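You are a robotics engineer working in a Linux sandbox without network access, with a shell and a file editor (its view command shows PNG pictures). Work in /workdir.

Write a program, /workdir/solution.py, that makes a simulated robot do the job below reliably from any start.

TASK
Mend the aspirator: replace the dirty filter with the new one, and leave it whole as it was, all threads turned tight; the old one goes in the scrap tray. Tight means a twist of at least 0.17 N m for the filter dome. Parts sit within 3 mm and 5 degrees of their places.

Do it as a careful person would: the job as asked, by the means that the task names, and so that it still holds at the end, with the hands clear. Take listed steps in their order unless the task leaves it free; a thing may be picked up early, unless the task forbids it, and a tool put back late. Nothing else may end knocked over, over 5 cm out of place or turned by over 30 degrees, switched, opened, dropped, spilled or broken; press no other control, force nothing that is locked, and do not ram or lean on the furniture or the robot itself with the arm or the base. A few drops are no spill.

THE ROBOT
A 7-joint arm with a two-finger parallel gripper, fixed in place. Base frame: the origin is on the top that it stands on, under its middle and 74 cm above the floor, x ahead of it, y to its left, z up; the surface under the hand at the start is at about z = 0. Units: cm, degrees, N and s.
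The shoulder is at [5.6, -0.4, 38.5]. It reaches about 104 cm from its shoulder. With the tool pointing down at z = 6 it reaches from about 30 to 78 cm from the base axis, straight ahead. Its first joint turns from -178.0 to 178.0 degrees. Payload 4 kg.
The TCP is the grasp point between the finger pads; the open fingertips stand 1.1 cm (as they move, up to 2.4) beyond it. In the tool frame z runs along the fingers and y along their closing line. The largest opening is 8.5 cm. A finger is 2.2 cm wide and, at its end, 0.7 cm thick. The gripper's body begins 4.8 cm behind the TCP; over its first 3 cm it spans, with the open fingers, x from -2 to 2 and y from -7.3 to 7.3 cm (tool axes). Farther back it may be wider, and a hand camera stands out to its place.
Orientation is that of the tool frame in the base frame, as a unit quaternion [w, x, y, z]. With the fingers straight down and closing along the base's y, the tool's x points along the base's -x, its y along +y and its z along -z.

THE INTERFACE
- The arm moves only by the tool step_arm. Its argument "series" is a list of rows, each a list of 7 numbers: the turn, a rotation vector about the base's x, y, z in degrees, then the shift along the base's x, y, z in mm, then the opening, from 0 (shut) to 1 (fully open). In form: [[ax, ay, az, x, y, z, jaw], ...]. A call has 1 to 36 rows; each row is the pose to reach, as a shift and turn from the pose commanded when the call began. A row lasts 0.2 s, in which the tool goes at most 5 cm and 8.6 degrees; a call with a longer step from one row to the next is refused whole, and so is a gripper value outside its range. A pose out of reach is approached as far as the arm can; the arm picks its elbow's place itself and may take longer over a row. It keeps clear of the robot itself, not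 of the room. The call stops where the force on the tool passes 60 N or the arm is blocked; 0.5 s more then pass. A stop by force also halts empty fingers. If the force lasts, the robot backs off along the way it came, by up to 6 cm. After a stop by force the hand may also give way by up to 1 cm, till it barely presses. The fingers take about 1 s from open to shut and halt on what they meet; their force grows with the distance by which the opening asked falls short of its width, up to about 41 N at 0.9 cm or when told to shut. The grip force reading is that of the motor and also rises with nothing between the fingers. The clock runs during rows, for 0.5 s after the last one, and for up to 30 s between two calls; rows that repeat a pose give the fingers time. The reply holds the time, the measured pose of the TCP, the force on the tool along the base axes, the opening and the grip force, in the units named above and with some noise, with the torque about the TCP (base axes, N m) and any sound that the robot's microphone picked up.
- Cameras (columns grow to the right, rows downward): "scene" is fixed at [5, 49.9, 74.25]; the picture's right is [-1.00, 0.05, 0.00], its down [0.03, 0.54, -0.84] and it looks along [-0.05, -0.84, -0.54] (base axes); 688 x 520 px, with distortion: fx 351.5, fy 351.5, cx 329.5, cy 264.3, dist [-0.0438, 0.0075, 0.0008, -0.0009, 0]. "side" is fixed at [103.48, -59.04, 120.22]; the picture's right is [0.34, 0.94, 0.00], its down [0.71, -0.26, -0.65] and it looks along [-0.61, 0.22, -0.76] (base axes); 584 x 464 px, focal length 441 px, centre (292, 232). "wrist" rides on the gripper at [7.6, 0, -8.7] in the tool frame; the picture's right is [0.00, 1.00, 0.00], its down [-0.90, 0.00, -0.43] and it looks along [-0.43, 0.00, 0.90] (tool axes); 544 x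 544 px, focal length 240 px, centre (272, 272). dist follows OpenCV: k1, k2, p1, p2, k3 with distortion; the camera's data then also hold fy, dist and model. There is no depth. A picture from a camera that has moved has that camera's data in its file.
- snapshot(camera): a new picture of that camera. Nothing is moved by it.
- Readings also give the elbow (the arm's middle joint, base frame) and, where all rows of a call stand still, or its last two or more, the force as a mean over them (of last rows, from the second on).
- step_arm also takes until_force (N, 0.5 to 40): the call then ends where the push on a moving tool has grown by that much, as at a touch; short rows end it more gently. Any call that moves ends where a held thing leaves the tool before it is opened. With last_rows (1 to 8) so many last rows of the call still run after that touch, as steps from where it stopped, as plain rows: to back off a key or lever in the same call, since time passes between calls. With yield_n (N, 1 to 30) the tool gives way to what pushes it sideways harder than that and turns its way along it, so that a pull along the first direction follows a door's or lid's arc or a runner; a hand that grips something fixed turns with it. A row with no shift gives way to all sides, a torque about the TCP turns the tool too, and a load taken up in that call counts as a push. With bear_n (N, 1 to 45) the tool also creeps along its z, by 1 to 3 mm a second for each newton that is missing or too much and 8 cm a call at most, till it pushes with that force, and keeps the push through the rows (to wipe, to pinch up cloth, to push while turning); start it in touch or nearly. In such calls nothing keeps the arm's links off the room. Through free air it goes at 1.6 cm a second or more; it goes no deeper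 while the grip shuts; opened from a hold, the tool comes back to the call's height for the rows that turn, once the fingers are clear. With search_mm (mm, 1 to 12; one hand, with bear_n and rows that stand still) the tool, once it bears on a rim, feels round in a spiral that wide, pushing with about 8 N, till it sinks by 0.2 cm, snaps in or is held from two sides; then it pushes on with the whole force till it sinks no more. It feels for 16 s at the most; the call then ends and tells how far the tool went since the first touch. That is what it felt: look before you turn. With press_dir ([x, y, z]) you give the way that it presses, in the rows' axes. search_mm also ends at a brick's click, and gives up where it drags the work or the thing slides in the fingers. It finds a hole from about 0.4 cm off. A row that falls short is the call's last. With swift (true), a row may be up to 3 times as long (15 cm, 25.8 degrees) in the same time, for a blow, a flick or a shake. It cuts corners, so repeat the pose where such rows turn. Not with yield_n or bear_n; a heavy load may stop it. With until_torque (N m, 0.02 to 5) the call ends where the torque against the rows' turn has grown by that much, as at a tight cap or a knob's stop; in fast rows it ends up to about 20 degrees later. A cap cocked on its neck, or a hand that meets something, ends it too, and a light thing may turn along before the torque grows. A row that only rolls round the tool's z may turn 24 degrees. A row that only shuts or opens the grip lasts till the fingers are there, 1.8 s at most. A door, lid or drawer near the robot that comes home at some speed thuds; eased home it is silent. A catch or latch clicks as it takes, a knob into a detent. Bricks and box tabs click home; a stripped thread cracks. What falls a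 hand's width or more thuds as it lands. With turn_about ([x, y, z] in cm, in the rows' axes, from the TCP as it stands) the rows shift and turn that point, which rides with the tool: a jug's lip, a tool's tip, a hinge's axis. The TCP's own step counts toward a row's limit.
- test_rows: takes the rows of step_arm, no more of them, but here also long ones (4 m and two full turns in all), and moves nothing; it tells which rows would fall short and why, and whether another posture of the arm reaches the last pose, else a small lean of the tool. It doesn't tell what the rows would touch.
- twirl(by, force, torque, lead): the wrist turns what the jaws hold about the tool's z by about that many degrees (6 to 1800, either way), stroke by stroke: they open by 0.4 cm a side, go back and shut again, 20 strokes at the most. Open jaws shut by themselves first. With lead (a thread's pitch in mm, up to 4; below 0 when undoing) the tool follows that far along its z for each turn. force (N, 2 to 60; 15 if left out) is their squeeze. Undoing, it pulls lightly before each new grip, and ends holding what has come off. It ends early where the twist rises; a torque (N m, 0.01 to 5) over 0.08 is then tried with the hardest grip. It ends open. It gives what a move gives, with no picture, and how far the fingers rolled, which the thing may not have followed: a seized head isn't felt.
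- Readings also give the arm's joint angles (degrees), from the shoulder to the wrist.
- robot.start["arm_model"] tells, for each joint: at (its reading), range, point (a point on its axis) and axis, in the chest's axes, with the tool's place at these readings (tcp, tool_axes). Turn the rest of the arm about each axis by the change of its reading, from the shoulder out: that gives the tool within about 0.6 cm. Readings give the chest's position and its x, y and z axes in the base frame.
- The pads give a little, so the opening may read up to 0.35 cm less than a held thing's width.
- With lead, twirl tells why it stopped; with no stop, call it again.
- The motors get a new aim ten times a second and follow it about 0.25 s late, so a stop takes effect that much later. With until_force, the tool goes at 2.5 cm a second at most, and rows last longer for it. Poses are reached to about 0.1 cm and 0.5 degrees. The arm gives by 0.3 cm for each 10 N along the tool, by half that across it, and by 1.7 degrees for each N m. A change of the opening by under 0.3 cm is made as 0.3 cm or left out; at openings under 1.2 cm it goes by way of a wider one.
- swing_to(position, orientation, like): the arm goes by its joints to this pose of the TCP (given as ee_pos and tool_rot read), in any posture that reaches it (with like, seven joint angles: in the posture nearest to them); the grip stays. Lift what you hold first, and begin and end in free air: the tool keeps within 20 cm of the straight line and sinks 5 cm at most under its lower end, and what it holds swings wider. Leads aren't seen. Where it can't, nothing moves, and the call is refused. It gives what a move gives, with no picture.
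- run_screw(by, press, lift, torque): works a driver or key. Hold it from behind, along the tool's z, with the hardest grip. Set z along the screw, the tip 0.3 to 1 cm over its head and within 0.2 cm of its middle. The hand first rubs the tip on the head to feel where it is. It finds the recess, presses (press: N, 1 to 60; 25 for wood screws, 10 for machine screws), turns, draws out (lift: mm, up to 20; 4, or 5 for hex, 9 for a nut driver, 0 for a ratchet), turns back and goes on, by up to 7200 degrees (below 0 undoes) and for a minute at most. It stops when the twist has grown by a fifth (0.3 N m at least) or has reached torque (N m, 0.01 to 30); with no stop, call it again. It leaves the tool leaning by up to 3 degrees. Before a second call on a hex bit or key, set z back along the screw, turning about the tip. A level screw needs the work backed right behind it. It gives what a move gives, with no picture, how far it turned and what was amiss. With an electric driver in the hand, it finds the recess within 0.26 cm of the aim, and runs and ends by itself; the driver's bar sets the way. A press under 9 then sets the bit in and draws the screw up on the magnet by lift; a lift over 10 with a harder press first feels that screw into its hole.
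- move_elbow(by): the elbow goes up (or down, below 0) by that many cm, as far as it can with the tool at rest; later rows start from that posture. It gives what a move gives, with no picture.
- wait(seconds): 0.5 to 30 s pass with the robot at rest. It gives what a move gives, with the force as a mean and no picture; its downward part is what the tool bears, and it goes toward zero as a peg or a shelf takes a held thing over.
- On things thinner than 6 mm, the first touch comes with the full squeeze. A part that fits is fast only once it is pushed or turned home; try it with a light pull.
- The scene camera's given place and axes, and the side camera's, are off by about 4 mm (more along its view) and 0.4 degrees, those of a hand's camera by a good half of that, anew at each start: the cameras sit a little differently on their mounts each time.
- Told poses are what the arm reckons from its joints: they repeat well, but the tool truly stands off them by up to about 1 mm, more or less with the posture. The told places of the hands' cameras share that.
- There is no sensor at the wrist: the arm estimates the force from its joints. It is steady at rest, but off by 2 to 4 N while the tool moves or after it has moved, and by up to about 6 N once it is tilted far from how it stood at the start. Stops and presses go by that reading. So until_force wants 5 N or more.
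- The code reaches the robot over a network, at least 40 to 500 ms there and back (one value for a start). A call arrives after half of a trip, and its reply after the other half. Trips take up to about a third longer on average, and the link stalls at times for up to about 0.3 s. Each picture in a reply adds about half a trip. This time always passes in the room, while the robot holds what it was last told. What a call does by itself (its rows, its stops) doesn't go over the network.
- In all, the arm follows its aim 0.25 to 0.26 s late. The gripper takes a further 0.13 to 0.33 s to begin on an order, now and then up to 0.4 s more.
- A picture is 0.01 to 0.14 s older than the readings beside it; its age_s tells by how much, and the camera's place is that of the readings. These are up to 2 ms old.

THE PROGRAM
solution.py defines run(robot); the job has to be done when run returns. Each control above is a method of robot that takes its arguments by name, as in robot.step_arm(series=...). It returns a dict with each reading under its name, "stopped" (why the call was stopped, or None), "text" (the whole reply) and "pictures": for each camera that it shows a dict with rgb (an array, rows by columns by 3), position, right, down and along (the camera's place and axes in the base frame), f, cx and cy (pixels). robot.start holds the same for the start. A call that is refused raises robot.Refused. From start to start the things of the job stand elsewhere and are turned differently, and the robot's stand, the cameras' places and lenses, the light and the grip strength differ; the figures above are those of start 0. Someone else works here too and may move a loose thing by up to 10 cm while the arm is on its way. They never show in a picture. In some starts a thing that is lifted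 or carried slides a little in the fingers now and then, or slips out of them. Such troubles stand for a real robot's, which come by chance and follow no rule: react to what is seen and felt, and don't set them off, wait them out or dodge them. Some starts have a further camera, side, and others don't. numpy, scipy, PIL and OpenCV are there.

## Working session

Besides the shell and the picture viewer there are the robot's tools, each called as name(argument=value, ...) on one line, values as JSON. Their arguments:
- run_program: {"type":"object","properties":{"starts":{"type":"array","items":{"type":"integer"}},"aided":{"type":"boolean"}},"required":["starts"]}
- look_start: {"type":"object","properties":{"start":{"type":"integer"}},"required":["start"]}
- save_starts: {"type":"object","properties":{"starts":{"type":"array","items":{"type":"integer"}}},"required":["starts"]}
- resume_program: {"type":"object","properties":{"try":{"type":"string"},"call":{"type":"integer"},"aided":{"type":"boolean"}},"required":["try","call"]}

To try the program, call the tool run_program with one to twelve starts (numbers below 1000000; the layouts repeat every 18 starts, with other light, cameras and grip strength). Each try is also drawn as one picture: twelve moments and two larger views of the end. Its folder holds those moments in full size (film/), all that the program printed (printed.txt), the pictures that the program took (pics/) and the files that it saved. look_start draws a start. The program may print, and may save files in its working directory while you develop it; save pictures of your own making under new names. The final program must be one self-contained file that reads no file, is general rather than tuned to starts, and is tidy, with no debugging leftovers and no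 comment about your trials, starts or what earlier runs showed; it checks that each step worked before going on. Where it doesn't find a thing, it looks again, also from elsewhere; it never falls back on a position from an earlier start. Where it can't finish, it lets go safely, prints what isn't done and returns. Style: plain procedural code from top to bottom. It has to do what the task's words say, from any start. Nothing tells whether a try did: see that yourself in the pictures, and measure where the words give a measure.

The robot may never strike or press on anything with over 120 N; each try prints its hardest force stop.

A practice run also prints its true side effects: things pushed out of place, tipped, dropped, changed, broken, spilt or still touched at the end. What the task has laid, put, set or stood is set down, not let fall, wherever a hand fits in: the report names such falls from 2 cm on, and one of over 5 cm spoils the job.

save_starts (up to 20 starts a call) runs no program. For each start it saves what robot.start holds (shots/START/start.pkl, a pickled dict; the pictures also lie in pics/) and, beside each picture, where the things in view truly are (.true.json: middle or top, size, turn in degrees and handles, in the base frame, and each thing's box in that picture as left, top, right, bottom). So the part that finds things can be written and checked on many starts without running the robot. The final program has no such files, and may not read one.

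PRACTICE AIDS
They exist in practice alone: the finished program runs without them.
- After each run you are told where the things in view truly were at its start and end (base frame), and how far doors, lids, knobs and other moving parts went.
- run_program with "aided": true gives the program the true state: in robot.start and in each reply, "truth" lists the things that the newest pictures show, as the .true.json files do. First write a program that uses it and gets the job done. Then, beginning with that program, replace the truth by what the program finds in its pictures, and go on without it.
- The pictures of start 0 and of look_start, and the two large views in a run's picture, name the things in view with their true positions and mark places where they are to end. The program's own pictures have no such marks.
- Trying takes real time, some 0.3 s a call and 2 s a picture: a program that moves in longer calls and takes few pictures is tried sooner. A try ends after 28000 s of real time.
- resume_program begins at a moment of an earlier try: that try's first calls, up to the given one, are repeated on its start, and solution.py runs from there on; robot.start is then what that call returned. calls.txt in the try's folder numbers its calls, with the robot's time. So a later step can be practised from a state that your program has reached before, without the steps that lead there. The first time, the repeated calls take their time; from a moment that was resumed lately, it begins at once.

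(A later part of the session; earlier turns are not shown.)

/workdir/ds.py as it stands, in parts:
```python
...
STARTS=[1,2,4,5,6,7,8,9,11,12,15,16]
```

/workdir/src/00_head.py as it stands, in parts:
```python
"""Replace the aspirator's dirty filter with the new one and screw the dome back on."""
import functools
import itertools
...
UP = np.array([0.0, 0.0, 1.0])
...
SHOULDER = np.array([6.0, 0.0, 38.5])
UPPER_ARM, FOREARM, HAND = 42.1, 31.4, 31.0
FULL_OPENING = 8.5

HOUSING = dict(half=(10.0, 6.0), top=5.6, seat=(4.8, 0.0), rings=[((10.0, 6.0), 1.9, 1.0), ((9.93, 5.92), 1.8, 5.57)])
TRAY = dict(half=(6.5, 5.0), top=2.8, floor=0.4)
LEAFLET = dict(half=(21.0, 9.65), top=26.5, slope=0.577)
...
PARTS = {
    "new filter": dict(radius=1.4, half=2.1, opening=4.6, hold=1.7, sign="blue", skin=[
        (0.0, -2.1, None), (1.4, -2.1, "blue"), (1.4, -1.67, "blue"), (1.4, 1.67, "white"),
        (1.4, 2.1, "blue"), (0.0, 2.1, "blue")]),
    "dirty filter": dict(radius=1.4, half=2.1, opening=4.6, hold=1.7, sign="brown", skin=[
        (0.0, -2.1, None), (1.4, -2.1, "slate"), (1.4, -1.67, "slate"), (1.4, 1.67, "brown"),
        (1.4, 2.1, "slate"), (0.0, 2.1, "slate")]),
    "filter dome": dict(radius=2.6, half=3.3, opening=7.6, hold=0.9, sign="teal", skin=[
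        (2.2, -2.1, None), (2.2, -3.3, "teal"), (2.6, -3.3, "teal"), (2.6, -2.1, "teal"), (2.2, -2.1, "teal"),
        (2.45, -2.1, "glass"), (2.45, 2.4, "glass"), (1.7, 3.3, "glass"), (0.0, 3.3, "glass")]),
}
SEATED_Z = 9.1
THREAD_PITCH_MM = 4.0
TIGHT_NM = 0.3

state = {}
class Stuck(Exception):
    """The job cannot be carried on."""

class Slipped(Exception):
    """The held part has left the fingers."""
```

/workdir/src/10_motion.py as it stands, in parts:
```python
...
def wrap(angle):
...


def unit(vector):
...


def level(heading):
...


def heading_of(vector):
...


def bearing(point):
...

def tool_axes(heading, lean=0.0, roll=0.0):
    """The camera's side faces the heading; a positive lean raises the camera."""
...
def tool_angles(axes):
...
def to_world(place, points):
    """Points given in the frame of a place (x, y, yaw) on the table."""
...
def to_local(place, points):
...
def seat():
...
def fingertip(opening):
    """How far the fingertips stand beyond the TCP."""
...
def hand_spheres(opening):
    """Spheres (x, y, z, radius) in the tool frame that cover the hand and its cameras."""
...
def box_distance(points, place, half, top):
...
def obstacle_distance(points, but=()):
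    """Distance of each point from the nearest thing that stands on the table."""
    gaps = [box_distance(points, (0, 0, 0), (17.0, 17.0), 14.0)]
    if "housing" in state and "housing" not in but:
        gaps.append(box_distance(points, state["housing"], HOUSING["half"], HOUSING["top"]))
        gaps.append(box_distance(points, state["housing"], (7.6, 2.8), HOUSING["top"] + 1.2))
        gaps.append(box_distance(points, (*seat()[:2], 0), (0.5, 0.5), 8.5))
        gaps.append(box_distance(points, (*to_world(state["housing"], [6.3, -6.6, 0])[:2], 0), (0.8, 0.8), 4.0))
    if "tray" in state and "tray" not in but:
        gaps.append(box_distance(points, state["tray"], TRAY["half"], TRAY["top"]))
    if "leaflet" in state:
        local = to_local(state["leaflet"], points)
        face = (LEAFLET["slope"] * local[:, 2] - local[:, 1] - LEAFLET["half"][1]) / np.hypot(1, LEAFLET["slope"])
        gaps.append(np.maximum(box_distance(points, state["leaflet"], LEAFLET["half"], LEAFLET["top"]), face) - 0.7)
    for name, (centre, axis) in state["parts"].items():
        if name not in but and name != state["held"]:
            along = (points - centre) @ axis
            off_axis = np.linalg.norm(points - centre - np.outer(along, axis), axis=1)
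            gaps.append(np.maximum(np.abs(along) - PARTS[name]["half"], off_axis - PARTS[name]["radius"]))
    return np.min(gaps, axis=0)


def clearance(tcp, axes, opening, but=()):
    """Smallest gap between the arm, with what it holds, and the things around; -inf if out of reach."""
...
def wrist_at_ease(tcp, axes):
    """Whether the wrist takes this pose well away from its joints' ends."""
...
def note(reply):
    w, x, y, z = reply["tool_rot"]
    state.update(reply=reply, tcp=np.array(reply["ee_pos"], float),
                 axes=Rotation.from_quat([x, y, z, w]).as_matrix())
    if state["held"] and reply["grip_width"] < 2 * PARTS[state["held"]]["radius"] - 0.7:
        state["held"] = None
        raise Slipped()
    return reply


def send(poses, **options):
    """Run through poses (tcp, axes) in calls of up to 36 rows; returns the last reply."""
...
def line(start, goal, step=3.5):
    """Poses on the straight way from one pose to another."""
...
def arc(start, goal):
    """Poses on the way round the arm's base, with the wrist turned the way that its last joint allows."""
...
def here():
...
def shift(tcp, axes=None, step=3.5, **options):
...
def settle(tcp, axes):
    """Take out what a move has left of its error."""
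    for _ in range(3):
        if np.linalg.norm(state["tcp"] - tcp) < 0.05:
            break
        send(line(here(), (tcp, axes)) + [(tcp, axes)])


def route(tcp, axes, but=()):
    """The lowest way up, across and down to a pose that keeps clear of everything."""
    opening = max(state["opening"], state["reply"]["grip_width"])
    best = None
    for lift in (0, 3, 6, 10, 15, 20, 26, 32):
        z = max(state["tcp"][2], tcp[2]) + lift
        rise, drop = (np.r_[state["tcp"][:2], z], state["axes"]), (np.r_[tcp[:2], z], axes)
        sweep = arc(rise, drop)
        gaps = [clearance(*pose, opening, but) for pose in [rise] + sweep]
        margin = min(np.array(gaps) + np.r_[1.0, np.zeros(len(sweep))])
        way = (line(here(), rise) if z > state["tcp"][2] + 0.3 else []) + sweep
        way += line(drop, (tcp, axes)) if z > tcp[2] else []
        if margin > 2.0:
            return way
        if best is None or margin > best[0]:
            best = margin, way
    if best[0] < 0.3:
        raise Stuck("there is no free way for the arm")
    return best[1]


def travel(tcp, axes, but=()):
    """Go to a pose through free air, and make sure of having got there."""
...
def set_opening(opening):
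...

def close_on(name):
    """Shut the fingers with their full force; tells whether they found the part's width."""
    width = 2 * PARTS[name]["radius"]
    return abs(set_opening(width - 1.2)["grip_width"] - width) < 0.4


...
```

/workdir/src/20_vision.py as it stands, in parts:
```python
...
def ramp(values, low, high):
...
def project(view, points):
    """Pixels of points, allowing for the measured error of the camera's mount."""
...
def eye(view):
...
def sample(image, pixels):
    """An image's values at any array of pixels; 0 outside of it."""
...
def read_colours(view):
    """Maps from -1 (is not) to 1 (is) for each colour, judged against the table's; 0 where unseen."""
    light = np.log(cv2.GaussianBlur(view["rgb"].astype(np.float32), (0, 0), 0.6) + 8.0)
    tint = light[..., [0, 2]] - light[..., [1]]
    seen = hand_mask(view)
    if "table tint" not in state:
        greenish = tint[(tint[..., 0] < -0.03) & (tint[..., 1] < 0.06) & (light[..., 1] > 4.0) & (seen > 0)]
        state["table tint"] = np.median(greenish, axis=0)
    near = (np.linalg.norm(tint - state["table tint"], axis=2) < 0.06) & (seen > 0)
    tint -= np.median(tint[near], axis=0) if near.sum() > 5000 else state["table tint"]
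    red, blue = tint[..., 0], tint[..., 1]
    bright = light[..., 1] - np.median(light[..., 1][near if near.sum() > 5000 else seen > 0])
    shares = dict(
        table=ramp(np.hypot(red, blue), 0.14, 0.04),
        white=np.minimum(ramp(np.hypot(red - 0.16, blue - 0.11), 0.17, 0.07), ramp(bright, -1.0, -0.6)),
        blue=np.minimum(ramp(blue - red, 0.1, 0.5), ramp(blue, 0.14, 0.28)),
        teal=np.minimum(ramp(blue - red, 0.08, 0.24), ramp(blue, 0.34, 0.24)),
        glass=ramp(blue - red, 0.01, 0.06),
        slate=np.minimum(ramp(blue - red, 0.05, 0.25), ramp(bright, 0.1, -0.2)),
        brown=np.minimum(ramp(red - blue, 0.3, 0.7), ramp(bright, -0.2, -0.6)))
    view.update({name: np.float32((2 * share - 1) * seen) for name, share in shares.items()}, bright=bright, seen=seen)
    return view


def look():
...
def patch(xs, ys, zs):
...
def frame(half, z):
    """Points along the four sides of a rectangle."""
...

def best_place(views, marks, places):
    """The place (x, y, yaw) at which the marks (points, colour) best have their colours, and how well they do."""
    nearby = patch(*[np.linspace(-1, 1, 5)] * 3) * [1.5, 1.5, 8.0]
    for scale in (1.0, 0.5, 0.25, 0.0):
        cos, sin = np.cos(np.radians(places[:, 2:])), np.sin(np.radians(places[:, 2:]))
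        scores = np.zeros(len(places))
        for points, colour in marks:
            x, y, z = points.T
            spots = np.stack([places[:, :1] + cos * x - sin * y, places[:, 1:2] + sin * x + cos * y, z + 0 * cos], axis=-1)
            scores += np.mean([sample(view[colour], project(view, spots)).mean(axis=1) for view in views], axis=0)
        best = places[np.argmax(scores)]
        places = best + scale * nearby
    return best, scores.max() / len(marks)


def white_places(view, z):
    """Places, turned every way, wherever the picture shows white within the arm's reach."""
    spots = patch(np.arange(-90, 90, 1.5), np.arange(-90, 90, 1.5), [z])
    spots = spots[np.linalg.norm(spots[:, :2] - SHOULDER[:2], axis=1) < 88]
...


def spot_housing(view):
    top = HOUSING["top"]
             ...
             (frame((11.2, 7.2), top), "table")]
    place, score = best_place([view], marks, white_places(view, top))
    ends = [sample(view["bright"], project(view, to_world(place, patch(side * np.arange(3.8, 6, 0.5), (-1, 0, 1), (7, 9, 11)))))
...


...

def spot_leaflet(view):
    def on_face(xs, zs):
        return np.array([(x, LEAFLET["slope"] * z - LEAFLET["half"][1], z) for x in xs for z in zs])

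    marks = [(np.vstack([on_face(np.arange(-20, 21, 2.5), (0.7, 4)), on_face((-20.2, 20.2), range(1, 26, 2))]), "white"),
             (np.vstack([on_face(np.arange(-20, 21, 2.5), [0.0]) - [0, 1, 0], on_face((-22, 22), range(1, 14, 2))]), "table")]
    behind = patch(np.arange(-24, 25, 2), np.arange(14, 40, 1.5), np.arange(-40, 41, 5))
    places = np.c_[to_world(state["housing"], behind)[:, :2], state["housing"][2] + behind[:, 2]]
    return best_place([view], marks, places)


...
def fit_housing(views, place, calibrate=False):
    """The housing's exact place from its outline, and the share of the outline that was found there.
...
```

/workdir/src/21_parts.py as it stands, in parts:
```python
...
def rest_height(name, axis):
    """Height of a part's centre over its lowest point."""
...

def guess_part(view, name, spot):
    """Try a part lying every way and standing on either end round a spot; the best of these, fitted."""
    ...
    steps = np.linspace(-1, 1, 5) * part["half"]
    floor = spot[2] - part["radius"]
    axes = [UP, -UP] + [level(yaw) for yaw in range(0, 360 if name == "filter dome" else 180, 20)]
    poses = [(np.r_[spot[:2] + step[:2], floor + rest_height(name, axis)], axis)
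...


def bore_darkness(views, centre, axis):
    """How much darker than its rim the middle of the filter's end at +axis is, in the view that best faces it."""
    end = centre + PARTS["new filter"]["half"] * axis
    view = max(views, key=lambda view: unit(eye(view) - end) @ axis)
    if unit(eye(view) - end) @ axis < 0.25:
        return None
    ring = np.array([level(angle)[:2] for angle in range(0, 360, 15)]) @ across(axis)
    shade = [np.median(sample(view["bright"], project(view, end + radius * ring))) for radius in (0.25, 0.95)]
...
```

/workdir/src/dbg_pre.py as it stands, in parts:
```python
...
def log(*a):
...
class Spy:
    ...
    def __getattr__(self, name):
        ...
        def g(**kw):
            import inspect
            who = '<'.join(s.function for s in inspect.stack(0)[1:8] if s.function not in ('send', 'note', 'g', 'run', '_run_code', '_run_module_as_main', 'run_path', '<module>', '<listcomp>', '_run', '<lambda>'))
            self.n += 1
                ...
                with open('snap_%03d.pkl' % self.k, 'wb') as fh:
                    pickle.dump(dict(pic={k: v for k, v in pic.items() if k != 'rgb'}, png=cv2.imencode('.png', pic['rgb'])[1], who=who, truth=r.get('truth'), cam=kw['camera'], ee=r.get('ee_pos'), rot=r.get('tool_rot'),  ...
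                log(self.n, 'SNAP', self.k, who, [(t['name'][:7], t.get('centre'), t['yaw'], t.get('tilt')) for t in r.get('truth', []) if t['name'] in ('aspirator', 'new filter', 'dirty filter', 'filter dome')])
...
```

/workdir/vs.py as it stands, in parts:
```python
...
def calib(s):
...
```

```bash
cd /workdir && python - <<'EOF'
s=open('src/00_head.py').read()
s=s.replace('''(2.45, -2.1, "glass"), (2.45, 2.4, "glass"), (1.7, 3.3, "glass")''','''(2.55, -2.1, "glass"), (2.55, 2.6, "glass"), (1.9, 3.3, "glass")''')
s=s.replace('sign="blue"','signs=["blue"]').replace('sign="brown"','signs=["brown", "slate"]').replace('sign="teal"','signs=["teal"]')
s=s.replace('''class Slipped(Exception):
    """The held part has left the fingers."""''','''class Lost(Exception):
    """The part named is not where it was thought to be, in the hand or on the table."""''')
s=s.replace('FULL_OPENING = 8.5\n','FULL_OPENING = 8.5\nCAMERA = np.array([7.6, 0.0, -8.6])\n')
open('src/00_head.py','w').write(s)

s=open('src/10_motion.py').read()
s=s.replace('''    if state["held"] and reply["grip_width"] < 2 * PARTS[state["held"]]["radius"] - 0.7:
        state["held"] = None
        raise Slipped()
''','''    name = state["held"]
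    if name and (reply["grip_width"] < 2 * PARTS[name]["radius"] - 0.7 or "left the tool" in reply["text"]):
        state["parts"][name], state["held"] = held_pose(), None
        raise Lost(name)
''')
s=s.replace('''    gaps = [box_distance(points, (0, 0, 0), (17.0, 17.0), 14.0)]
''','''    gaps = [box_distance(points, (0, 0, 0), (17.0, 17.0), 14.0)]
    if "table" not in but:
        gaps.append(points[:, 2] - 0.9)
''')
s=s.replace('''    if "tray" in state and "tray" not in but:
        gaps.append(box_distance(points, state["tray"], TRAY["half"], TRAY["top"]))
''','''    if "tray" in state:
        wall = box_distance(points * [1, 1, 0], state["tray"], TRAY["half"], np.inf)
        gaps.append(np.hypot(np.maximum(wall, -wall - 0.6).clip(0), (points[:, 2] - TRAY["top"]).clip(0)))
''')
s=s.replace('''    for _ in range(3):
        if np.linalg.norm(state["tcp"] - tcp) < 0.05:
            break
        send(line(here(), (tcp, axes)) + [(tcp, axes)])''','''    for _ in range(2):
        if np.linalg.norm((state["tcp"] - tcp)[:2]) > 0.07:
            send(line(here(), (tcp, axes)) + [(tcp, axes)])''')
a=s.index('def close_on')
s=s[:a]+'''def held_pose():
    centre, axis = state["in hand"]
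    return state["tcp"] + state["axes"] @ centre, state["axes"] @ axis


def let_go():
    name, state["held"] = state["held"], None
    state["parts"][name] = held_pose()
    set_opening(state["reply"]["grip_width"] + 1.9)


def rise(distance):
    return shift(state["tcp"] + distance * UP)


def lower_to_touch(distance, force=5.0):
    """Go down slowly by at most this far; tells whether something was touched."""
    return bool(shift(state["tcp"] - distance * UP, step=0.12, until_force=force)["stopped"])


def bear(force, rows=8, **options):
    """Push straight down with this force; tells whether a click was heard."""
    text = send([here()] * rows, bear_n=force, press_dir=[0, 0, -1], **options)["text"]
    return "snap" in text or "click" in text
'''
s=s.replace('''        rise, drop = (np.r_[state["tcp"][:2], z], state["axes"]), (np.r_[tcp[:2], z], axes)
        sweep = arc(rise, drop)''','''        up, over = (np.r_[state["tcp"][:2], z], state["axes"]), (np.r_[tcp[:2], z], axes)
        sweep = arc(up, over)''').replace('[rise] + sweep','[up] + sweep').replace('line(here(), rise)','line(here(), up)').replace('line(drop, (tcp','line(over, (tcp')
open('src/10_motion.py','w').write(s)

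s=open('src/20_vision.py').read()
s=s.replace('''        greenish = tint[(tint[..., 0] < -0.03) & (tint[..., 1] < 0.06) & (light[..., 1] > 4.0) & (seen > 0)]
        state["table tint"] = np.median(greenish, axis=0)
''','''        green = (tint.sum(axis=2) < -0.16) & (tint[..., 0] < 0) & (light[..., 1] > 4.2) & (seen > 0)
        state["table tint"] = np.median(tint[green], axis=0)
''')
a=s.index('def white_places'); b=s.index('def spot_leaflet')
s=s[:a]+'''def within_reach(step, z):
    spots = patch(np.arange(-90, 96, step), np.arange(-90, 90, step), [z])
    return spots[np.abs(np.linalg.norm(spots[:, :2] - SHOULDER[:2], axis=1) - 55) < 35]


def white_places(view, z):
    """Places, turned every way, wherever the picture shows white."""
    spots = within_reach(1.5, z)
    spots = spots[sample(view["white"], project(view, spots)) > 0]
    return np.array([(x, y, yaw) for x, y, _ in spots for yaw in range(0, 180, 15)] or [(0.0, 0.0, 0.0)])


def spot_housing(view, places):
    top = HOUSING["top"]
    marks = [(np.vstack([frame((9.0, 5.0), top), patch((-6, -3, 0, 3, 6), (-3.5, 3.5), [top])]), "white"),
             (frame((11.2, 7.2), top), "table")]
    return best_place(view, marks, places)


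def dome_end_first(view, place):
    """The housing's place with its x toward the dome, which is darker than the gauge."""
    ends = [to_world(place, patch(side * np.arange(3.8, 6, 0.5), (-1, 0, 1), (7, 9, 11))) for side in (1, -1)]
    shades = [sample(view["bright"], project(view, end)).mean() for end in ends]
    return place + [0, 0, 180 * (shades[0] > shades[1])]


def spot_tray(view):
    top = TRAY["top"]
    marks = [(frame((5.9, 4.4), top), "white"), (frame((7.4, 5.9), top), "table")]
    places = white_places(view, top)
    apart = box_distance(places * [1, 1, 0], state["housing"], HOUSING["half"], 1) > 2
    return best_place(view, marks, places[apart] if apart.any() else places)


'''+s[b:]
s=s.replace('def best_place(views, marks','def best_place(view, marks').replace('best_place([view], marks','best_place(view, marks')
s=s.replace('scores += np.mean([sample(view[colour], project(view, spots)).mean(axis=1) for view in views], axis=0)','scores += sample(view[colour], project(view, spots)).mean(axis=1)')
s=s.replace('''def spot_leaflet(view):
    def on_face(xs, zs):
        return np.array([(x, LEAFLET["slope"] * z - LEAFLET["half"][1], z) for x in xs for z in zs])

''','''def on_face(xs, zs):
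    """Points of the leaflet's leaning face."""
    return np.array([(x, LEAFLET["slope"] * z - LEAFLET["half"][1], z) for x in xs for z in zs])


def spot_leaflet(view):
''')
open('src/20_vision.py','w').write(s)

s=open('src/21_parts.py').read()
s=s.replace('''    floor = spot[2] - part["radius"]
''','''    floor = spot[2] - part["radius"]
''')
s=s.replace('''def guess_part(view''','''def likely_spots(view, name):
    """Where the picture shows a part's telling colours, the strongest first; printed colours are left out."""
    part = PARTS[name]
    room = np.zeros_like(view["seen"])
    table = cv2.findNonZero(cv2.erode(np.uint8(view["table"] > 0.9), np.ones((9, 9))))
    if table is not None:
        cv2.fillConvexPoly(room, cv2.convexHull(table), 1.0)
    prints = [to_world(state["housing"], patch((-9, 9), (-6.3, -5.7), (0, 5.6)))] * (name != "new filter")
    if "leaflet" in state:
        prints += [to_world(state["leaflet"], on_face((x, x + 7), (z, z + 5))) for x in range(-21, 21, 7) for z in range(1, 26, 5)]
    for corners in prints:
        if ((corners - eye(view)) @ view["along"]).min() > 2:
            cv2.fillConvexPoly(room, cv2.convexHull(np.int32(project(view, corners))), 0.0)
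    shown = np.max([view[colour] + view["seen"] for colour in part["signs"]], axis=0) / 2
    strength = cv2.GaussianBlur(room * ramp(shown, 0.15, 0.7), (0, 0), view["f"] * part["radius"] / eye(view)[2])
    spots = within_reach(0.7, part["radius"] + 0.4)
    spots[box_distance(spots, state["housing"], HOUSING["half"], HOUSING["top"]) < 0, 2] += HOUSING["top"]
    values = sample(strength, project(view, spots))
    for other, (centre, _) in state["parts"].items():
        if other != name and np.linalg.norm(centre[:2] - seat()[:2]) > 1:
            values[np.linalg.norm((spots - centre)[:, :2], axis=1) < PARTS[other]["radius"] + 1.2] = 0
    found = []
    while len(found) < 4 and values.max() > 0.025:
        found.append(spots[np.argmax(values)])
        values[np.linalg.norm((spots - found[-1])[:, :2], axis=1) < 2 * part["half"] + 1] = 0
    return found


def guess_part(view''')
s=s.replace('''    if unit(eye(view) - end) @ axis < 0.25:
        return None
''','''    if unit(eye(view) - end) @ axis < 0.25:
        return BORE_DARKNESS
''').replace('''in the view that best faces it."""''','''in the view that best faces it.

    An end that no view faces gets the value that lies between a bore's and a closed end's.
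    """''')
open('src/21_parts.py','w').write(s)
s=open('src/00_head.py').read()
s=s.replace('SEATED_Z = 9.1\n','SEATED_Z = 9.1\nBORE_DARKNESS = 0.25\nGOOD_FIT = 0.35\n')
open('src/00_head.py','w').write(s)
EOF
cat > src/30_find.py <<'EOF'


# ---------------------------------------------------------------- looking round

def polar(radius, azimuth, z):
    return np.r_[SHOULDER[:2], z] + radius * level(azimuth)


def overview(point):
    """A picture from high above a point, or from as near to that as the arm gets."""
    azimuth, radius = bearing(point), np.linalg.norm(point[:2] - SHOULDER[:2])
    travel(polar(np.clip(radius, 38, 61), azimuth, 40), tool_axes(azimuth, 12))
    state["overview"] = look()
    return state["overview"]


def round_housing():
    """Overviews from above the housing and then from points all round it."""
    for offset in ((0, 0), (0, -16), (20, 0), (-20, 0), (0, 0), (28, -18), (-28, -18), (0, 10), (0, -32)):
        yield overview(to_world(state["housing"], [*offset, 0]))


def look_at(target, way):
    """A close picture of a point from one side, or None where the camera cannot get there."""
    spin_now = wrap(tool_angles(state["axes"])[0] - bearing(state["tcp"]))
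    turns = sorted(itertools.product(range(-150, 151, 15), (0, 12, -12, 24, 36)),
                   key=lambda turn: abs(turn[0] - spin_now) + abs(turn[1]))
    for distance, (spin, lean) in itertools.product((19, 24, 30), turns):
        axes = tool_axes(bearing(target) + spin, lean)
        tcp = target + distance * way - axes @ CAMERA
        x, y, z = -way @ axes
        if (-0.36 < x / z < 0.1 and abs(y / z) < 0.65 and tcp[2] > target[2] + 7 and wrist_at_ease(tcp, axes)
                and clearance(tcp, axes, FULL_OPENING) > 2.5):
            travel(tcp, axes)
            return look()
    return None


def move_housing(place):
    """Note the housing's place; what sits on its seat goes with it."""
    old_seat = seat() if "housing" in state else None
    state["housing"] = place
    for name, (centre, axis) in state["parts"].items():
        if np.linalg.norm((centre - old_seat)[:2]) < 0.6:
            state["parts"][name] = centre + seat() - old_seat, axis


def find_housing():
    """Sweep the table from above until the housing shows; returns a picture from right over it."""
    start = state["housing"] if "housing" in state else polar(52, np.clip(bearing(state["tcp"]), -45, 45), 0)
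    sweep = sorted((polar(52, azimuth, 0) for azimuth in range(-90, 91, 30)), key=lambda p: np.linalg.norm(p[:2] - start[:2]))
    for point in [start] + sweep:
        view = overview(point)
        place, score = spot_housing(view, white_places(view, HOUSING["top"]))
        if score > 0.5 and np.linalg.norm((place - point)[:2]) > 6:
            view = overview(place)
            place, score = spot_housing(view, white_places(view, HOUSING["top"]))
        if score > 0.75:
            place, share = fit_housing([view], dome_end_first(view, place))
            if share > 0.5:
                turned = "housing" in state and abs(wrap(place[2] - state["housing"][2])) > 90
                move_housing(place + [0, 0, 180 * turned])
                return view
    raise Stuck("the aspirator is nowhere to be seen")


def find_tray():
    for view in round_housing():
        place, score = spot_tray(view)
        if score > 0.7:
            state["tray"] = place
            return
    raise Stuck("the scrap tray is nowhere to be seen")


def find_leaflet():
    """The leaflet stands behind the aspirator, in the arm's way."""
    best = 0.3
    for view in itertools.islice(round_housing(), 4):
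        place, score = spot_leaflet(view)
        if score > best:
            state["leaflet"], best = place, score
        if best > 0.55:
            return


def check_housing(view):
    """Measure the housing's place anew in a close picture; tells whether it has stayed where it was."""
    known = state["housing"]
    place, _ = spot_housing(view, known + patch(np.arange(-12, 13, 1.5), np.arange(-12, 13, 1.5), range(-30, 31, 10)))
    if np.linalg.norm((place - known)[:2]) < 1.5 and abs(place[2] - known[2]) < 8:
        place, share = fit_housing([view], known)
        if share > 0.25:
            move_housing(place)
            return True
    if state["held"]:
        put_aside()
    find_housing()
    return False


def inspect(name, spot):
    """Look closely round a spot; the part's centre and axis, or None if it is not there."""
    view = look_at(spot, UP)
    near = [other for other in likely_spots(view, name) if np.linalg.norm(other - spot) < 11] if view else []
    fits = [guess_part(view, name, other) for other in near[:2]]
    if not fits or max(fit[2] for fit in fits) < GOOD_FIT:
        return None
    centre, axis, _ = max(fits, key=lambda fit: fit[2])
    way = level(heading_of(axis) if abs(axis[2]) < 0.8 else bearing(centre) + 90)
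    views = [view] + [other for side in (-0.6, 0.6) if (other := look_at(centre, unit(UP + side * way)))]
    centre, axis, fit = fit_part(views, name, centre, axis)
    if fit < GOOD_FIT or not -0.7 < centre[2] - rest_height(name, axis) < SEATED_Z:
        return None
    if name == "new filter" and bore_darkness(views, centre, axis) > bore_darkness(views, centre, -axis):
        axis = -axis
    if name == "dirty filter" and axis[2] < 0:
        axis = -axis
    return centre, axis


def find(name):
    """A part's centre and axis; if they are not known, it is sought all round."""
    if name in state["parts"]:
        return state["parts"][name]
    set_opening(FULL_OPENING)
    for view in round_housing():
        for spot in likely_spots(view, name)[:3]:
            if pose := inspect(name, spot):
                state["parts"][name] = pose
                return pose
    raise Stuck(f"the {name} is nowhere to be seen")
EOF
cat > src/40_handle.py <<'EOF'


# ---------------------------------------------------------------- taking and setting down

def spins():
    """Turns of the camera's side away from straight outward, the least first."""
    return sorted(range(-150, 151, 15), key=abs)


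def lying_grasp(name, centre, axes, width):
    """The TCP that takes a lying part as deeply as the surface under it allows, or None."""
    radius = PARTS[name]["radius"]
    spheres = np.vstack([hand_spheres(width), hand_spheres(width + 1.8)])
    for bite in np.arange(0.4 + 0.3 * radius, 0.25, -0.1):
        tcp = centre - (fingertip(width) - bite) * axes[:, 2]
        if (tcp[2] + spheres[:, :3] @ axes[2] - spheres[:, 3]).min() > centre[2] - radius + 0.2:
            return tcp
    return None


def grasps(name, centre, axis):
    """Free ways (tcp, axes, width) to take a part; first those from which it can be stood up."""
    part = PARTS[name]
    if abs(axis[2]) > 0.8:
        leans = (0, 15, 30) if axis[2] > 0 else (-22, 0, 15, 30)
        ways = [(tool_axes(bearing(centre) + spin, lean), 2 * part["radius"]) for lean in leans for spin in spins()]
    else:
        standing = [(0, np.degrees(np.arcsin(axis[2])) - 22)] * (name != "dirty filter")
        turns = standing + [(turn, lean) for pair in ((0, 180), (90, -90)) for lean in (0, 15, 30, -15) for turn in pair]
        ways = [(tool_axes(heading_of(axis) + turn, lean, roll), 2 * part["half" if turn % 180 else "radius"])
                for turn, lean in turns for roll in (0, -8, 8)]
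    for axes, width in ways:
        tcp = centre - part["hold"] * axes[:, 2] if abs(axis[2]) > 0.8 else lying_grasp(name, centre, axes, width)
        if tcp is not None and all(
                wrist_at_ease(tcp + step, axes) and clearance(tcp + step, axes, width + 1.8, (name, "table")) > 0.3
                for step in (0, -3 * axes[:, 2], -6 * axes[:, 2], 3 * UP)):
            yield tcp, axes, width


def upright_lean(axis):
    """The tool's lean at which an axis, given in the tool frame, points up."""
    return np.degrees(np.arctan2(axis[0], -axis[2])) if abs(axis[1]) < 0.5 else 180.0


def hover(name):
    """Bring the open hand over a part and measure its place from there; returns the grasp and the picture."""
    centre, axis = find(name)
    grasp = next(grasps(name, centre, axis), None)
    if grasp is None:
        raise Stuck(f"the hand cannot get at the {name}")
    tcp, axes, width = grasp
    state["opening"] = min(width + 1.8, FULL_OPENING)
    travel(tcp - 6 * axes[:, 2], axes)
    view = look()
    seen, _, fit = fit_part([view], name, centre, axis, np.eye(3)[:2], [])
    if fit < GOOD_FIT or np.linalg.norm(seen - centre) > 1.0:
        raise Lost(name)
    if name == "new filter" and axis[2] > 0.8 and bore_darkness([view], seen, axis) > BORE_DARKNESS:
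        raise Lost(name)
    state["parts"][name] = seen, axis
    return (tcp + seen - centre, axes, width), view


def reach_for(name, tcp, axes):
    """Put the open fingers round a part without pressing on anything."""
    start = here()
    if shift(tcp, axes, step=0.5, until_force=12)["stopped"]:
        shift(*start)
        raise Lost(name)
    settle(tcp, axes)


def hold(name, centre, axis):
    """Note a part as held, and how it looks in the hand, so that a slide will show."""
    state.update({"held": name, "in hand": (state["axes"].T @ (centre - state["tcp"]), state["axes"].T @ axis)})
    state["first sight"] = sight_in_hand(look())


def take(name):
    (tcp, axes, width), _ = hover(name)
    reach_for(name, tcp, axes)
    if abs(set_opening(width - 1.2)["grip_width"] - width) > 0.45:
        set_opening(width + 1.8)
        shift(tcp - 6 * axes[:, 2])
        raise Lost(name)
    centre, axis = state["parts"][name]
    closing = state["axes"][:, 1]
    axis = unit(axis - (axis @ closing) * closing) if abs(axis @ closing) < 0.7 else closing * np.sign(axis @ closing)
    hold(name, centre - ((centre - state["tcp"]) @ closing) * closing, axis)


def sight_in_hand(view):
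    """The held part's centre and upright lean in the tool frame, as a picture shows them."""
    axes = state["axes"]
    centre, axis, _ = fit_part([view], state["held"], *held_pose(), axes.T[[0, 2]], axes[:, 1])
    return axes.T @ (centre - state["tcp"]), upright_lean(axes.T @ axis)


def check_hold(view):
    """Allow for a slide of the held part in the fingers; tells whether there was one."""
    sight = sight_in_hand(view)
    slide, swing = sight[0] - state["first sight"][0], wrap(sight[1] - state["first sight"][1])
    if np.linalg.norm(slide) < 0.3 and abs(swing) < 4:
        return False
    centre, axis = state["in hand"]
    state["in hand"] = centre + slide, Rotation.from_euler("y", -swing, degrees=True).apply(axis)
    state["first sight"] = sight
    return True


def resting_poses(spot, leans, turns):
    """Free poses in which the held part rests on a spot."""
    name, (centre, axis) = state["held"], state["in hand"]
    opening = state["reply"]["grip_width"] + 1.9
    for lean, spin in itertools.product(leans, turns):
        axes = tool_axes(bearing(spot) + spin, lean)
        tcp = spot + rest_height(name, axes @ axis) * UP - axes @ centre
        if all(wrist_at_ease(tcp + z * UP, axes) and clearance(tcp + z * UP, axes, opening, ("table",)) > 0.6 for z in (0, 4, 8)):
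            yield tcp, axes


def free_spots():
    """Bare spots of the table in front of the leaflet, those with the shortest ways first."""
    view = state["overview"]
    spots = np.array([polar(radius, bearing(seat()) + turn, 0) for radius in range(40, 69, 3) for turn in range(-72, 73, 3)])
    disc = np.array([radius * level(angle) for radius in (0, 2.5, 5, 7) for angle in range(0, 360, 20)])
    free = sample(view["table"], project(view, spots[:, None] + disc)).mean(axis=1) > 0.93
    free &= obstacle_distance(spots + 2 * UP, ("table",)) > 7.5
    if "leaflet" in state:
        free &= to_local(state["leaflet"], spots)[:, 1] < -LEAFLET["half"][1] - 5
    return sorted(spots[free], key=lambda spot: np.linalg.norm(spot - seat()) + 0.6 * np.linalg.norm(spot - state["tcp"]))


def aside_pose():
    """Where to set the held part down: upright if the hand can lean so far, else lying so that it can next time."""
    name, (centre, axis) = state["held"], state["in hand"]
    leans = [wrap(upright_lean(axis) + turn) for turn in (0, -90, 90)] if abs(axis[1]) < 0.5 else [0]
    lean = min(leans, key=lambda lean: max(-38 - lean, lean - 72, 0))
    for spot in free_spots():
        for tcp, axes in resting_poses(spot, [np.clip(lean, -38, 72)], (0, -15, 15) if lean > 40 else spins()):
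            following = next(grasps(name, tcp + axes @ centre, axes @ axis), None)
            if following and (axes[2] @ axis < -0.8 or -1 < upright_lean(following[1].T @ axes @ axis) < 72):
                return tcp, axes
    raise Stuck(f"there is no free place for the {name}")


def set_down(tcp):
    """Lower the held part until it rests, with the TCP at about this point, and let go."""
    shift(tcp + 1.2 * UP, step=0.5, until_force=10)
    for force in (5, 8):
        if lower_to_touch(3.0, force) and state["tcp"][2] < tcp[2] + 0.4:
            break
    let_go()
    rise(7)


def put_aside():
    tcp, axes = aside_pose()
    travel(tcp + 4 * UP, axes)
    if check_hold(look()):
        tcp, axes = aside_pose()
        travel(tcp + 4 * UP, axes)
    set_down(tcp)


def stand_up(name):
    """Have a part stand on its open end where the hand can take it from straight above."""
    for _ in range(6):
        if state["held"] is None:
            centre, axis = find(name)
            grasp = next(grasps(name, centre, axis), None)
            if grasp and axis[2] > 0.97 and grasp[1][2, 2] < -0.999 and centre[2] < PARTS[name]["half"] + 1.3:
                state["parts"][name] = centre, UP
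                return
            take(name)
            rise(3)
        put_aside()
    raise Stuck(f"the {name} does not stand up")
EOF
cat > src/50_job.py <<'EOF'


# ---------------------------------------------------------------- the job
# Each step tells whether it has worked, and is tried again if not.

def survey():
    """Find the things that stand still, and measure the camera's mount against the housing."""
    shift(np.r_[state["tcp"][:2], max(state["tcp"][2], 40)])
    views = [find_housing()]
    state["parts"].update({"filter dome": (seat(), UP), "dirty filter": (seat(), UP)})
    find_leaflet()
    find_tray()
    for along, spin in ((-4, 0), (4.8, 115), (4.8, 0), (4.8, -115)):
        tcp = to_world(state["housing"], [along, 0, SEATED_Z + 8])
        travel(tcp, tool_axes(bearing(tcp) + spin))
        views.append(look())
    place, share = fit_housing(views, state["housing"], calibrate=True)
    if share < 0.45 or np.abs(state["mount"]).max() > 1.5:
        state["mount"] = np.zeros(6)
        return False
    move_housing(place)
    return True


def ready_new_filter():
    stand_up("new filter")
    hover("new filter")
    return True


def over_seat(height):
    """Bring the upright hand over the seat and look; returns the picture, or None if the aspirator has moved."""
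    travel(seat() + height * UP, tool_axes(bearing(seat())))
    view = look()
    return view if check_housing(view) else None


def unscrew_dome():
    name = "filter dome"
    overview(state["housing"])
    state["parts"][name] = seat(), UP
    state["opening"] = 2 * PARTS[name]["radius"] + 1.8
    if not over_seat(7):
        return False
    reach_for(name, seat() + PARTS[name]["hold"] * UP, state["axes"])
    for _ in range(3):
        if "come off" in note(state["robot"].twirl(by=-900, force=25, lead=-THREAD_PITCH_MM))["text"]:
            state["opening"] = 2 * PARTS[name]["radius"] - 1.2
            if not shift(state["tcp"] + 6 * UP, step=0.5, until_force=12)["stopped"]:
                hold(name, state["tcp"] - UP, UP)
                return True
    set_opening(FULL_OPENING)
    rise(6)
    return False


def park_dome():
    stand_up("filter dome")
    return True


def in_tray(centre):
    return centre[2] < TRAY["top"] + 0.7 and box_distance(centre[None], state["tray"], TRAY["half"], np.inf)[0] < -1.2


def scrap_dirty_filter():
    name = "dirty filter"
    if state["held"] is None:
        if in_tray(find(name)[0]):
            return True
        find_tray()
        if not over_seat(8):
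            return False
        take(name)
        shift(state["tcp"] + 2.7 * UP, step=0.15)
    for _ in range(3):
        tray = state["tray"]
        pose = next(resting_poses(np.r_[tray[:2], TRAY["floor"]], (0, 8, 16, 24, 32), spins()), None)
        if pose is None:
            raise Stuck("the hand cannot get into the scrap tray")
        travel(pose[0] + 9 * UP, pose[1])
        view = look()
        place, score = spot_tray(view)
        if score < 0.4:
            break
        state["tray"] = place
        if not check_hold(view) and np.linalg.norm((place - tray)[:2]) < 1.2:
            set_down(pose[0])
            centre, _, fit = fit_part([look()], name, *state["parts"][name])
            if fit < GOOD_FIT:
                raise Lost(name)
            return in_tray(centre)
    put_aside()
    return False


def lower_onto_seat(name, start, home):
    """Carry a standing part over the seat and feel it onto it; tells whether it went on, still held.

    Its centre starts this far over its seated height, and has to sink to home.
    """
    stand_up(name)
    take(name)
    rise(3)
    view = over_seat(start + 4.5)
    if view is None:
        return False
    check_hold(view)
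    centre, axis = state["in hand"]
    if abs(centre[0]) < 0.6 and abs(upright_lean(axis)) < 4:
        axes = tool_axes(bearing(seat()))
        above = seat() + start * UP - axes @ centre
        for search_mm in (4, 7):
            shift(above + 3.5 * UP * (search_mm == 4), axes)
            if shift(above, axes, step=0.4, until_force=10)["stopped"]:
                break
            settle(above, axes)
            lower_to_touch(start + 1.0)
            if held_pose()[0][2] > SEATED_Z + home:
                bear(10, rows=5, search_mm=search_mm)
            if held_pose()[0][2] < SEATED_Z + home and np.linalg.norm((held_pose()[0] - seat())[:2]) < 0.6:
                return True
            rise(1.5)
        rise(6)
    put_aside()
    return False


def fit_new_filter():
    name = "new filter"
    if not lower_onto_seat(name, start=2.0, home=0.6):
        return False
    clicked = any(bear(force) for force in (20, 32, 45))
    bear(2)
    if not clicked:
        clicked = bool(shift(state["tcp"] + 0.8 * UP, step=0.05, until_force=5)["stopped"])
        clicked |= bear(45)
        bear(2)
    let_go()
    rise(6)
    centre, _, fit = fit_part([look()], name, seat(), UP, np.eye(3)[:2], [])
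    if not clicked or fit < GOOD_FIT or np.linalg.norm(centre - seat()) > 0.3:
        raise Lost(name)
    state["parts"][name] = seat(), UP
    return True


def dome_is_tight():
    """Grip the dome and turn it gently; it is tight if it takes the twist within a few degrees."""
    axes = tool_axes(bearing(seat()))
    shift(state["tcp"])
    send(arc(here(), (state["tcp"], axes)))
    settle(seat() + PARTS["filter dome"]["hold"] * UP, axes)
    width = 2 * PARTS["filter dome"]["radius"]
    gripped = abs(set_opening(width - 1.2)["grip_width"] - width) < 0.45
    reply = send([(state["tcp"], tool_axes(tool_angles(state["axes"])[0] - turn)) for turn in np.arange(0.5, 15, 0.5)],
                 until_torque=TIGHT_NM)
    set_opening(width + 1.8)
    return gripped and "torque" in (reply["stopped"] or "")


def screw_dome_on():
    name = "filter dome"
    if not lower_onto_seat(name, start=2.0, home=1.1):
        return False
    state["held"], state["parts"][name] = None, (seat(), UP)
    turned = 0.0
    for _ in range(3):
        reply = note(state["robot"].twirl(by=900, force=25, lead=THREAD_PITCH_MM, torque=TIGHT_NM))
        state["opening"] = 2 * PARTS[name]["radius"] + 1.8
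        if "twist" in (reply["stopped"] or ""):
            break
    tight = dome_is_tight()
    rise(6)
    return tight


def go_clear():
    set_opening(FULL_OPENING)
    travel(np.r_[state["tcp"][:2], 32], tool_axes(bearing(state["tcp"])))
    return True


def persist(step):
    """Try a step until it has worked; a part that is lost on the way is sought anew."""
    for _ in range(8):
        try:
            if step():
                return
        except Lost as lost:
            state["parts"].pop(lost.args[0], None)
    raise Stuck("it did not work in several tries")


def give_up():
    """Set down what is held, on a free spot if there is one, and take the hand away."""
    for way in (put_aside, lambda: set_down(state["tcp"] * [1, 1, 0])):
        if state["held"]:
            with contextlib.suppress(Stuck, Lost, state["robot"].Refused):
                way()
    with contextlib.suppress(Stuck, Lost, state["robot"].Refused):
        set_opening(FULL_OPENING)
        rise(max(30 - state["tcp"][2], 0))


def run(robot):
    state.clear()
    state.update(robot=robot, held=None, parts={}, opening=FULL_OPENING, mount=np.zeros(6))
    note(robot.start)
    steps = [(survey, "finding the aspirator and the scrap tray"),
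             (ready_new_filter, "standing the new filter ready"),
             (unscrew_dome, "unscrewing the dome"),
             (park_dome, "setting the dome aside"),
             (scrap_dirty_filter, "putting the dirty filter in the scrap tray"),
             (fit_new_filter, "pressing the new filter on"),
             (screw_dome_on, "screwing the dome tight"),
             (go_clear, "taking the hand clear")]
    for number, (step, _) in enumerate(steps):
        try:
            persist(step)
        except (Stuck, robot.Refused) as trouble:
            give_up()
            print(f"Stopped, as {trouble}. Not done: " + "; ".join(words for _, words in steps[number:]) + ".")
            return
    print("The new filter is in, the dome is tight and the dirty filter is in the scrap tray.")
EOF
sed -i 's/^import functools/import contextlib\nimport functools/' src/00_head.py
cat > src/dbg_post.py <<'EOF'

def _fmt(x):
    if isinstance(x, dict): return 'view' if 'rgb' in x else '{..}'
    if isinstance(x, np.ndarray): return str(np.round(x, 2).tolist()) if x.size <= 6 else 'arr'
    if isinstance(x, (tuple, list)): return '(' + ', '.join(_fmt(y) for y in x[:6]) + ')'
    if isinstance(x, (float, np.floating)): return '%.2f' % x
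    return getattr(x, '__name__', str(x))
def _trace(name, args=True):
    f = globals()[name]
    def g(*a, **k):
        try:
            r = f(*a, **k)
        except Exception as e:
            log('  #', name, 'RAISED', type(e).__name__, e); raise
        log('  #', name, _fmt([x for x in a if isinstance(x, str)]), '->', _fmt(r), _fmt(state['mount']) if k.get('calibrate') else '')
        return r
    g.__name__ = name
    globals()[name] = g
for _n in ('spot_housing fit_housing spot_tray spot_leaflet likely_spots guess_part inspect bore_darkness sight_in_hand check_hold aside_pose '
           'survey ready_new_filter unscrew_dome park_dome scrap_dirty_filter lower_onto_seat fit_new_filter dome_is_tight screw_dome_on').split():
    _trace(_n)
_fit_part = fit_part
def fit_part(*a, **k):
    import sys
    r = _fit_part(*a, **k)
    if sys._getframe(1).f_code.co_name != '<genexpr>': log('  # fit_part', sys._getframe(1).f_code.co_name, a[1], _fmt(r))
    return r
_run = run
def run(robot):
    try:
        _run(Spy(robot))
    except Exception:
        import traceback; log(traceback.format_exc()); raise
EOF
sed -i 's/            import inspect$/            import inspect as _insp/; s/inspect.stack(0)/_insp.stack(0)/' src/dbg_pre.py
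sed -i "s/if k not in ('robot', 'reply', 'views', 'survey')/if k not in ('robot', 'reply', 'overview')/" src/dbg_pre.py
cat > build.sh <<'EOF'
#!/bin/bash
# build.sh [final | extra debug files]
cd /workdir
if [ "$1" = final ]; then cat src/[0-9]*.py > solution.py; else cat src/[0-9]*.py src/dbg_pre.py src/dbg_post.py "$@" > solution.py; fi
python -m py_compile solution.py && wc -l solution.py
python -m pyflakes solution.py 2>/dev/null
EOF
chmod +x build.sh; ./build.sh
cat > t9.py <<'EOF'
from vs import *
for s in STARTS:
    V=calib(s); v=V[0]; tc=np.array(v['truth']['new filter']['centre'])
    state['parts']={'filter dome':(seat(),UP),'dirty filter':(seat(),UP)}
    print(s,[np.round(p-tc,1).tolist() for p in likely_spots(v,'new filter')],'dome',[np.round(p-seat(),1).tolist() for p in likely_spots(v,'filter dome')],'dirty',[np.round(p-seat(),1).tolist() for p in likely_spots(v,'dirty filter')])
    state['overview']=v; state['tcp']=tc; print('    free',len(free_spots()),np.round(free_spots()[0]))
    known=state['housing']; out=[]
    for w in V[1:]:
        p,sc=spot_housing(w,known + patch(np.arange(-12, 13, 1.5), np.arange(-12, 13, 1.5), range(-30, 31, 10))); p2,sh=fit_housing([w],known)
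        out.append('%s %.2f %s %.2f'%(np.round(p-known,1),sc,np.round(to_world(p2,[4.8,0,0])-seat(),2)[:2],sh))
    print('    ',' | '.join(out))
EOF
python t9.py
```

```text
1220 solution.py
1 [[1.9, 0.4, -0.5], [-3.0, -1.7, -0.5]] dome [[-0.9, -0.0, -0.5], [15.2, -15.4, -6.1]] dirty [[-0.9, -0.0, -1.7], [15.9, -15.4, -7.3], [11.0, -17.5, -7.3]]
    free 34 [70. -1.  0.]
     [-0.2  0.  -6. ] 0.96 [-0.02 -0.01] 0.99 | [-0.8  0.4  7. ] 0.73 [ 0.03 -0.01] 0.69 | [-0.9  0.2  2. ] 0.83 [0.01 0.01] 0.94 | [-0.6  0.6  0. ] 0.85 [-0.   -0.01] 0.72
2 [[-1.2, 0.9, -0.1], [0.9, -4.0, -0.1]] dome [[0.3, 0.1, -0.5], [-4.6, -30.7, -6.1]] dirty [[-6.0, -29.3, -7.3], [0.3, -0.6, -1.7], [-2.5, -33.5, -7.3]]
    free 24 [51. 46.  0.]
     [0.  0.6 8. ] 0.84 [ 0.02 -0.01] 0.84 | [-0.2  0.8 -4. ] 0.82 [-0.02  0.02] 0.75 | [0.  0.2 8. ] 0.73 [-0.01 -0.03] 0.74 | [-0.6  0.6  2. ] 0.93 [-0.02  0.  ] 0.94
4 [[1.5, 1.4, -0.5], [-2.0, -2.8, -0.5]] dome [[-0.7, 0.4, -0.5], [17.5, -16.4, -6.1]] dirty [[0.0, -0.3, -1.7], [18.9, -15.7, -7.3], [15.4, -19.9, -7.3]]
    free 33 [73. -3.  0.]
     [-0.6 -0.2  3. ] 0.97 [-0.01 -0.  ] 0.98 | [-0.9  0.2  1. ] 0.82 [ 0.01 -0.  ] 0.81 | [-0.6  0.  -5. ] 0.90 [ 0.01 -0.  ] 0.86 | [-0.8 -0.2 -5. ] 0.87 [-0.01 -0.01] 0.81
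5 [[1.1, 1.2, -0.5], [-1.0, -3.7, -0.5]] dome [[-0.5, 0.6, -0.5], [14.2, -24.6, -6.1]] dirty [[-0.5, -0.1, -1.7], [14.2, -25.3, -7.3], [16.3, -20.4, -7.3], [-4.7, 3.4, -7.3]]
    free 30 [ 70. -19.   0.]
     [0.  0.2 4. ] 0.98 [-0.01 -0.  ] 1.01 | [-0.6  0.6  6. ] 0.85 [ 0.05 -0.05] 0.79 | [0.2 0.  6. ] 0.91 [0.   0.02] 0.93 | [-0.6 -0.2 -5. ] 0.95 [-0.01 -0.01] 0.90
6 [[1.3, 1.2, -0.5], [-3.6, -0.9, -0.5]] dome [[0.3, 0.3, -0.5], [-8.1, 26.9, -6.1]] dirty [[-0.4, 0.3, -1.7], [-7.4, 27.6, -7.3], [-12.3, 25.5, -7.3]]
    free 29 [ 12. -46.   0.]
     [ 0.9 -0.4  0. ] 0.94 [-0.02 -0.02] 0.89 | [ 0.4 -0.2 -2. ] 0.83 [ 0.01 -0.  ] 0.71 | [ 0.2 -0.9  2. ] 0.78 [-0.03  0.03] 0.66 | [ 0.9  0.  -1. ] 0.95 [-0. -0.] 0.94
7 [[1.0, 1.6, 0.4], [-0.4, -4.0, 6.0], [8.0, -15.2, 6.0]] dome [[-0.3, 0.4, -0.5], [-7.3, 13.7, -0.5]] dirty [[-0.3, 0.4, -1.7], [-7.3, 17.2, -7.3], [-8.7, 11.6, -1.7], [17.9, -12.2, -7.3]]
    free 44 [  5. -67.   0.]
     [ 0.6 -0.2 -2. ] 0.88 [-0.05  0.01] 0.82 | [ 0.   0.8 -8. ] 0.73 [0.01 0.  ] 0.66 | [-0.2 -0.4 -5. ] 0.78 [0.   0.01] 0.77 | [ 0.4 -0.9  2. ] 0.86 [0.01 0.  ] 0.87
8 [[0.5, 1.4, 0.4], [-1.6, -3.5, 0.4], [-19.8, 30.1, 6.0]] dome [[0.1, -0.1, -0.5], [19.0, -28.8, -6.1]] dirty [[19.7, -28.1, -7.3], [-0.6, -0.1, -1.7], [17.6, -33.0, -7.3], [-20.9, 7.6, -7.3]]
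    free 28 [73. -1.  0.]
     [-0.4  0.6  4. ] 0.92 [-0.1   0.01] 0.98 | [-0.2 -0.6  1. ] 0.80 [-0.02  0.02] 0.72 | [0.2 0.2 1. ] 0.81 [0.06 0.01] 0.77 | [-0.2  0.2  7. ] 0.82 [0.01 0.  ] 0.79
9 [[-0.7, 1.6, -0.5], [1.4, -3.3, -0.5]] dome [[-0.4, -0.2, -0.5], [18.5, -19.8, -6.1]] dirty [[17.1, -17.0, -7.3], [-0.4, -0.2, -1.7], [19.2, -21.9, -7.3]]
    free 59 [ 69. -14.   0.]
     [-0.4  0.2 -7. ] 0.94 [0.01 0.02] 0.94 | [-0.6  0.4  1. ] 0.75 [ 0.03 -0.01] 0.70 | [-0.2 -0.4 -5. ] 0.84 [-0.01  0.01] 0.90 | [ 0.8 -0.2  3. ] 0.77 [-0.01 -0.02] 0.77
11 [[1.0, -0.7, -0.5], [-3.9, 1.4, -0.5], [21.3, 16.1, 5.1]] dome [[-0.3, -0.1, -0.5], [-22.7, -15.5, -6.1]] dirty [[-0.3, -0.1, -1.7], [-20.6, -16.9, -7.3], [-25.5, -14.8, -7.3]]
    free 46 [64. -2.  0.]
     [-0.2  0.8  1. ] 0.85 [-0.08 -0.03] 0.75 | [ 0.  -0.2 -2. ] 0.81 [0.02 0.06] 0.73 | [ 0.  0. -8.] 0.80 [-0.01 -0.04] 0.66 | [0.4 0.8 3. ] 0.96 [ 0.02 -0.01] 0.95
12 [[1.8, -1.0, -0.5], [-3.1, 1.1, -0.5], [-2.4, 20.7, 5.1]] dome [[0.3, -0.5, -0.5], [-0.4, 7.9, -6.1], [-3.2, 19.8, -6.1], [3.8, -21.5, -6.1]] dirty [[-0.4, 7.9, -7.3], [-0.4, -0.5, -1.7], [-3.9, 20.5, -7.3], [3.8, -22.2, -7.3]]
    free 40 [44. 40.  0.]
     [-0.4  0.2 -4. ] 0.85 [ 0.01 -0.01] 0.77 | [-0.4  0.6 -6. ] 0.75 [ 0. -0.] 0.69 | [-0.6  0.6  0. ] 0.81 [-0.   -0.03] 0.64 | [0.4 0.  0. ] 0.78 [ 0.   -0.01] 0.73
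15 [[1.5, 0.2, 0.4], [-3.4, -1.9, 0.4], [27.4, 2.3, 6.0]] dome [[0.4, -0.2, -0.5], [-26.9, -3.0, -6.1]] dirty [[-25.5, -2.3, -7.3], [-0.3, -0.9, -1.7], [-30.4, -4.4, -7.3], [9.5, -25.4, -7.3]]
    free 42 [35. 36.  0.]
     [-0.4 -0.4 -3. ] 1.00 [-0.   -0.03] 0.96 | [-0.2 -0.2  1. ] 0.94 [-0.01  0.01] 0.92 | [ 0.   0.2 -1. ] 1.00 [-0.02 -0.04] 0.93 | [ 0.2  0.6 -4. ] 0.96 [0.01 0.01] 0.93
16 [[-1.4, 0.2, -0.5], [3.5, -1.9, -0.5]] dome [[-0.1, -0.1, -0.5], [16.0, -23.2, -6.1]] dirty [[16.7, -23.2, -7.3], [-0.8, 0.6, -1.7], [11.8, -21.1, -7.3], [-22.5, 11.1, -7.3]]
    free 26 [ 50. -33.   0.]
     [-0.4  0.6  0. ] 0.99 [-0.01 -0.02] 0.97 | [-0.6 -0.4  2. ] 0.83 [-0.02 -0.01] 0.76 | [-0.9  0.2  1. ] 0.96 [-0.02 -0.03] 0.93 | [ 0.4 -0.4  0. ] 0.82 [-0.01  0.02] 0.72
```

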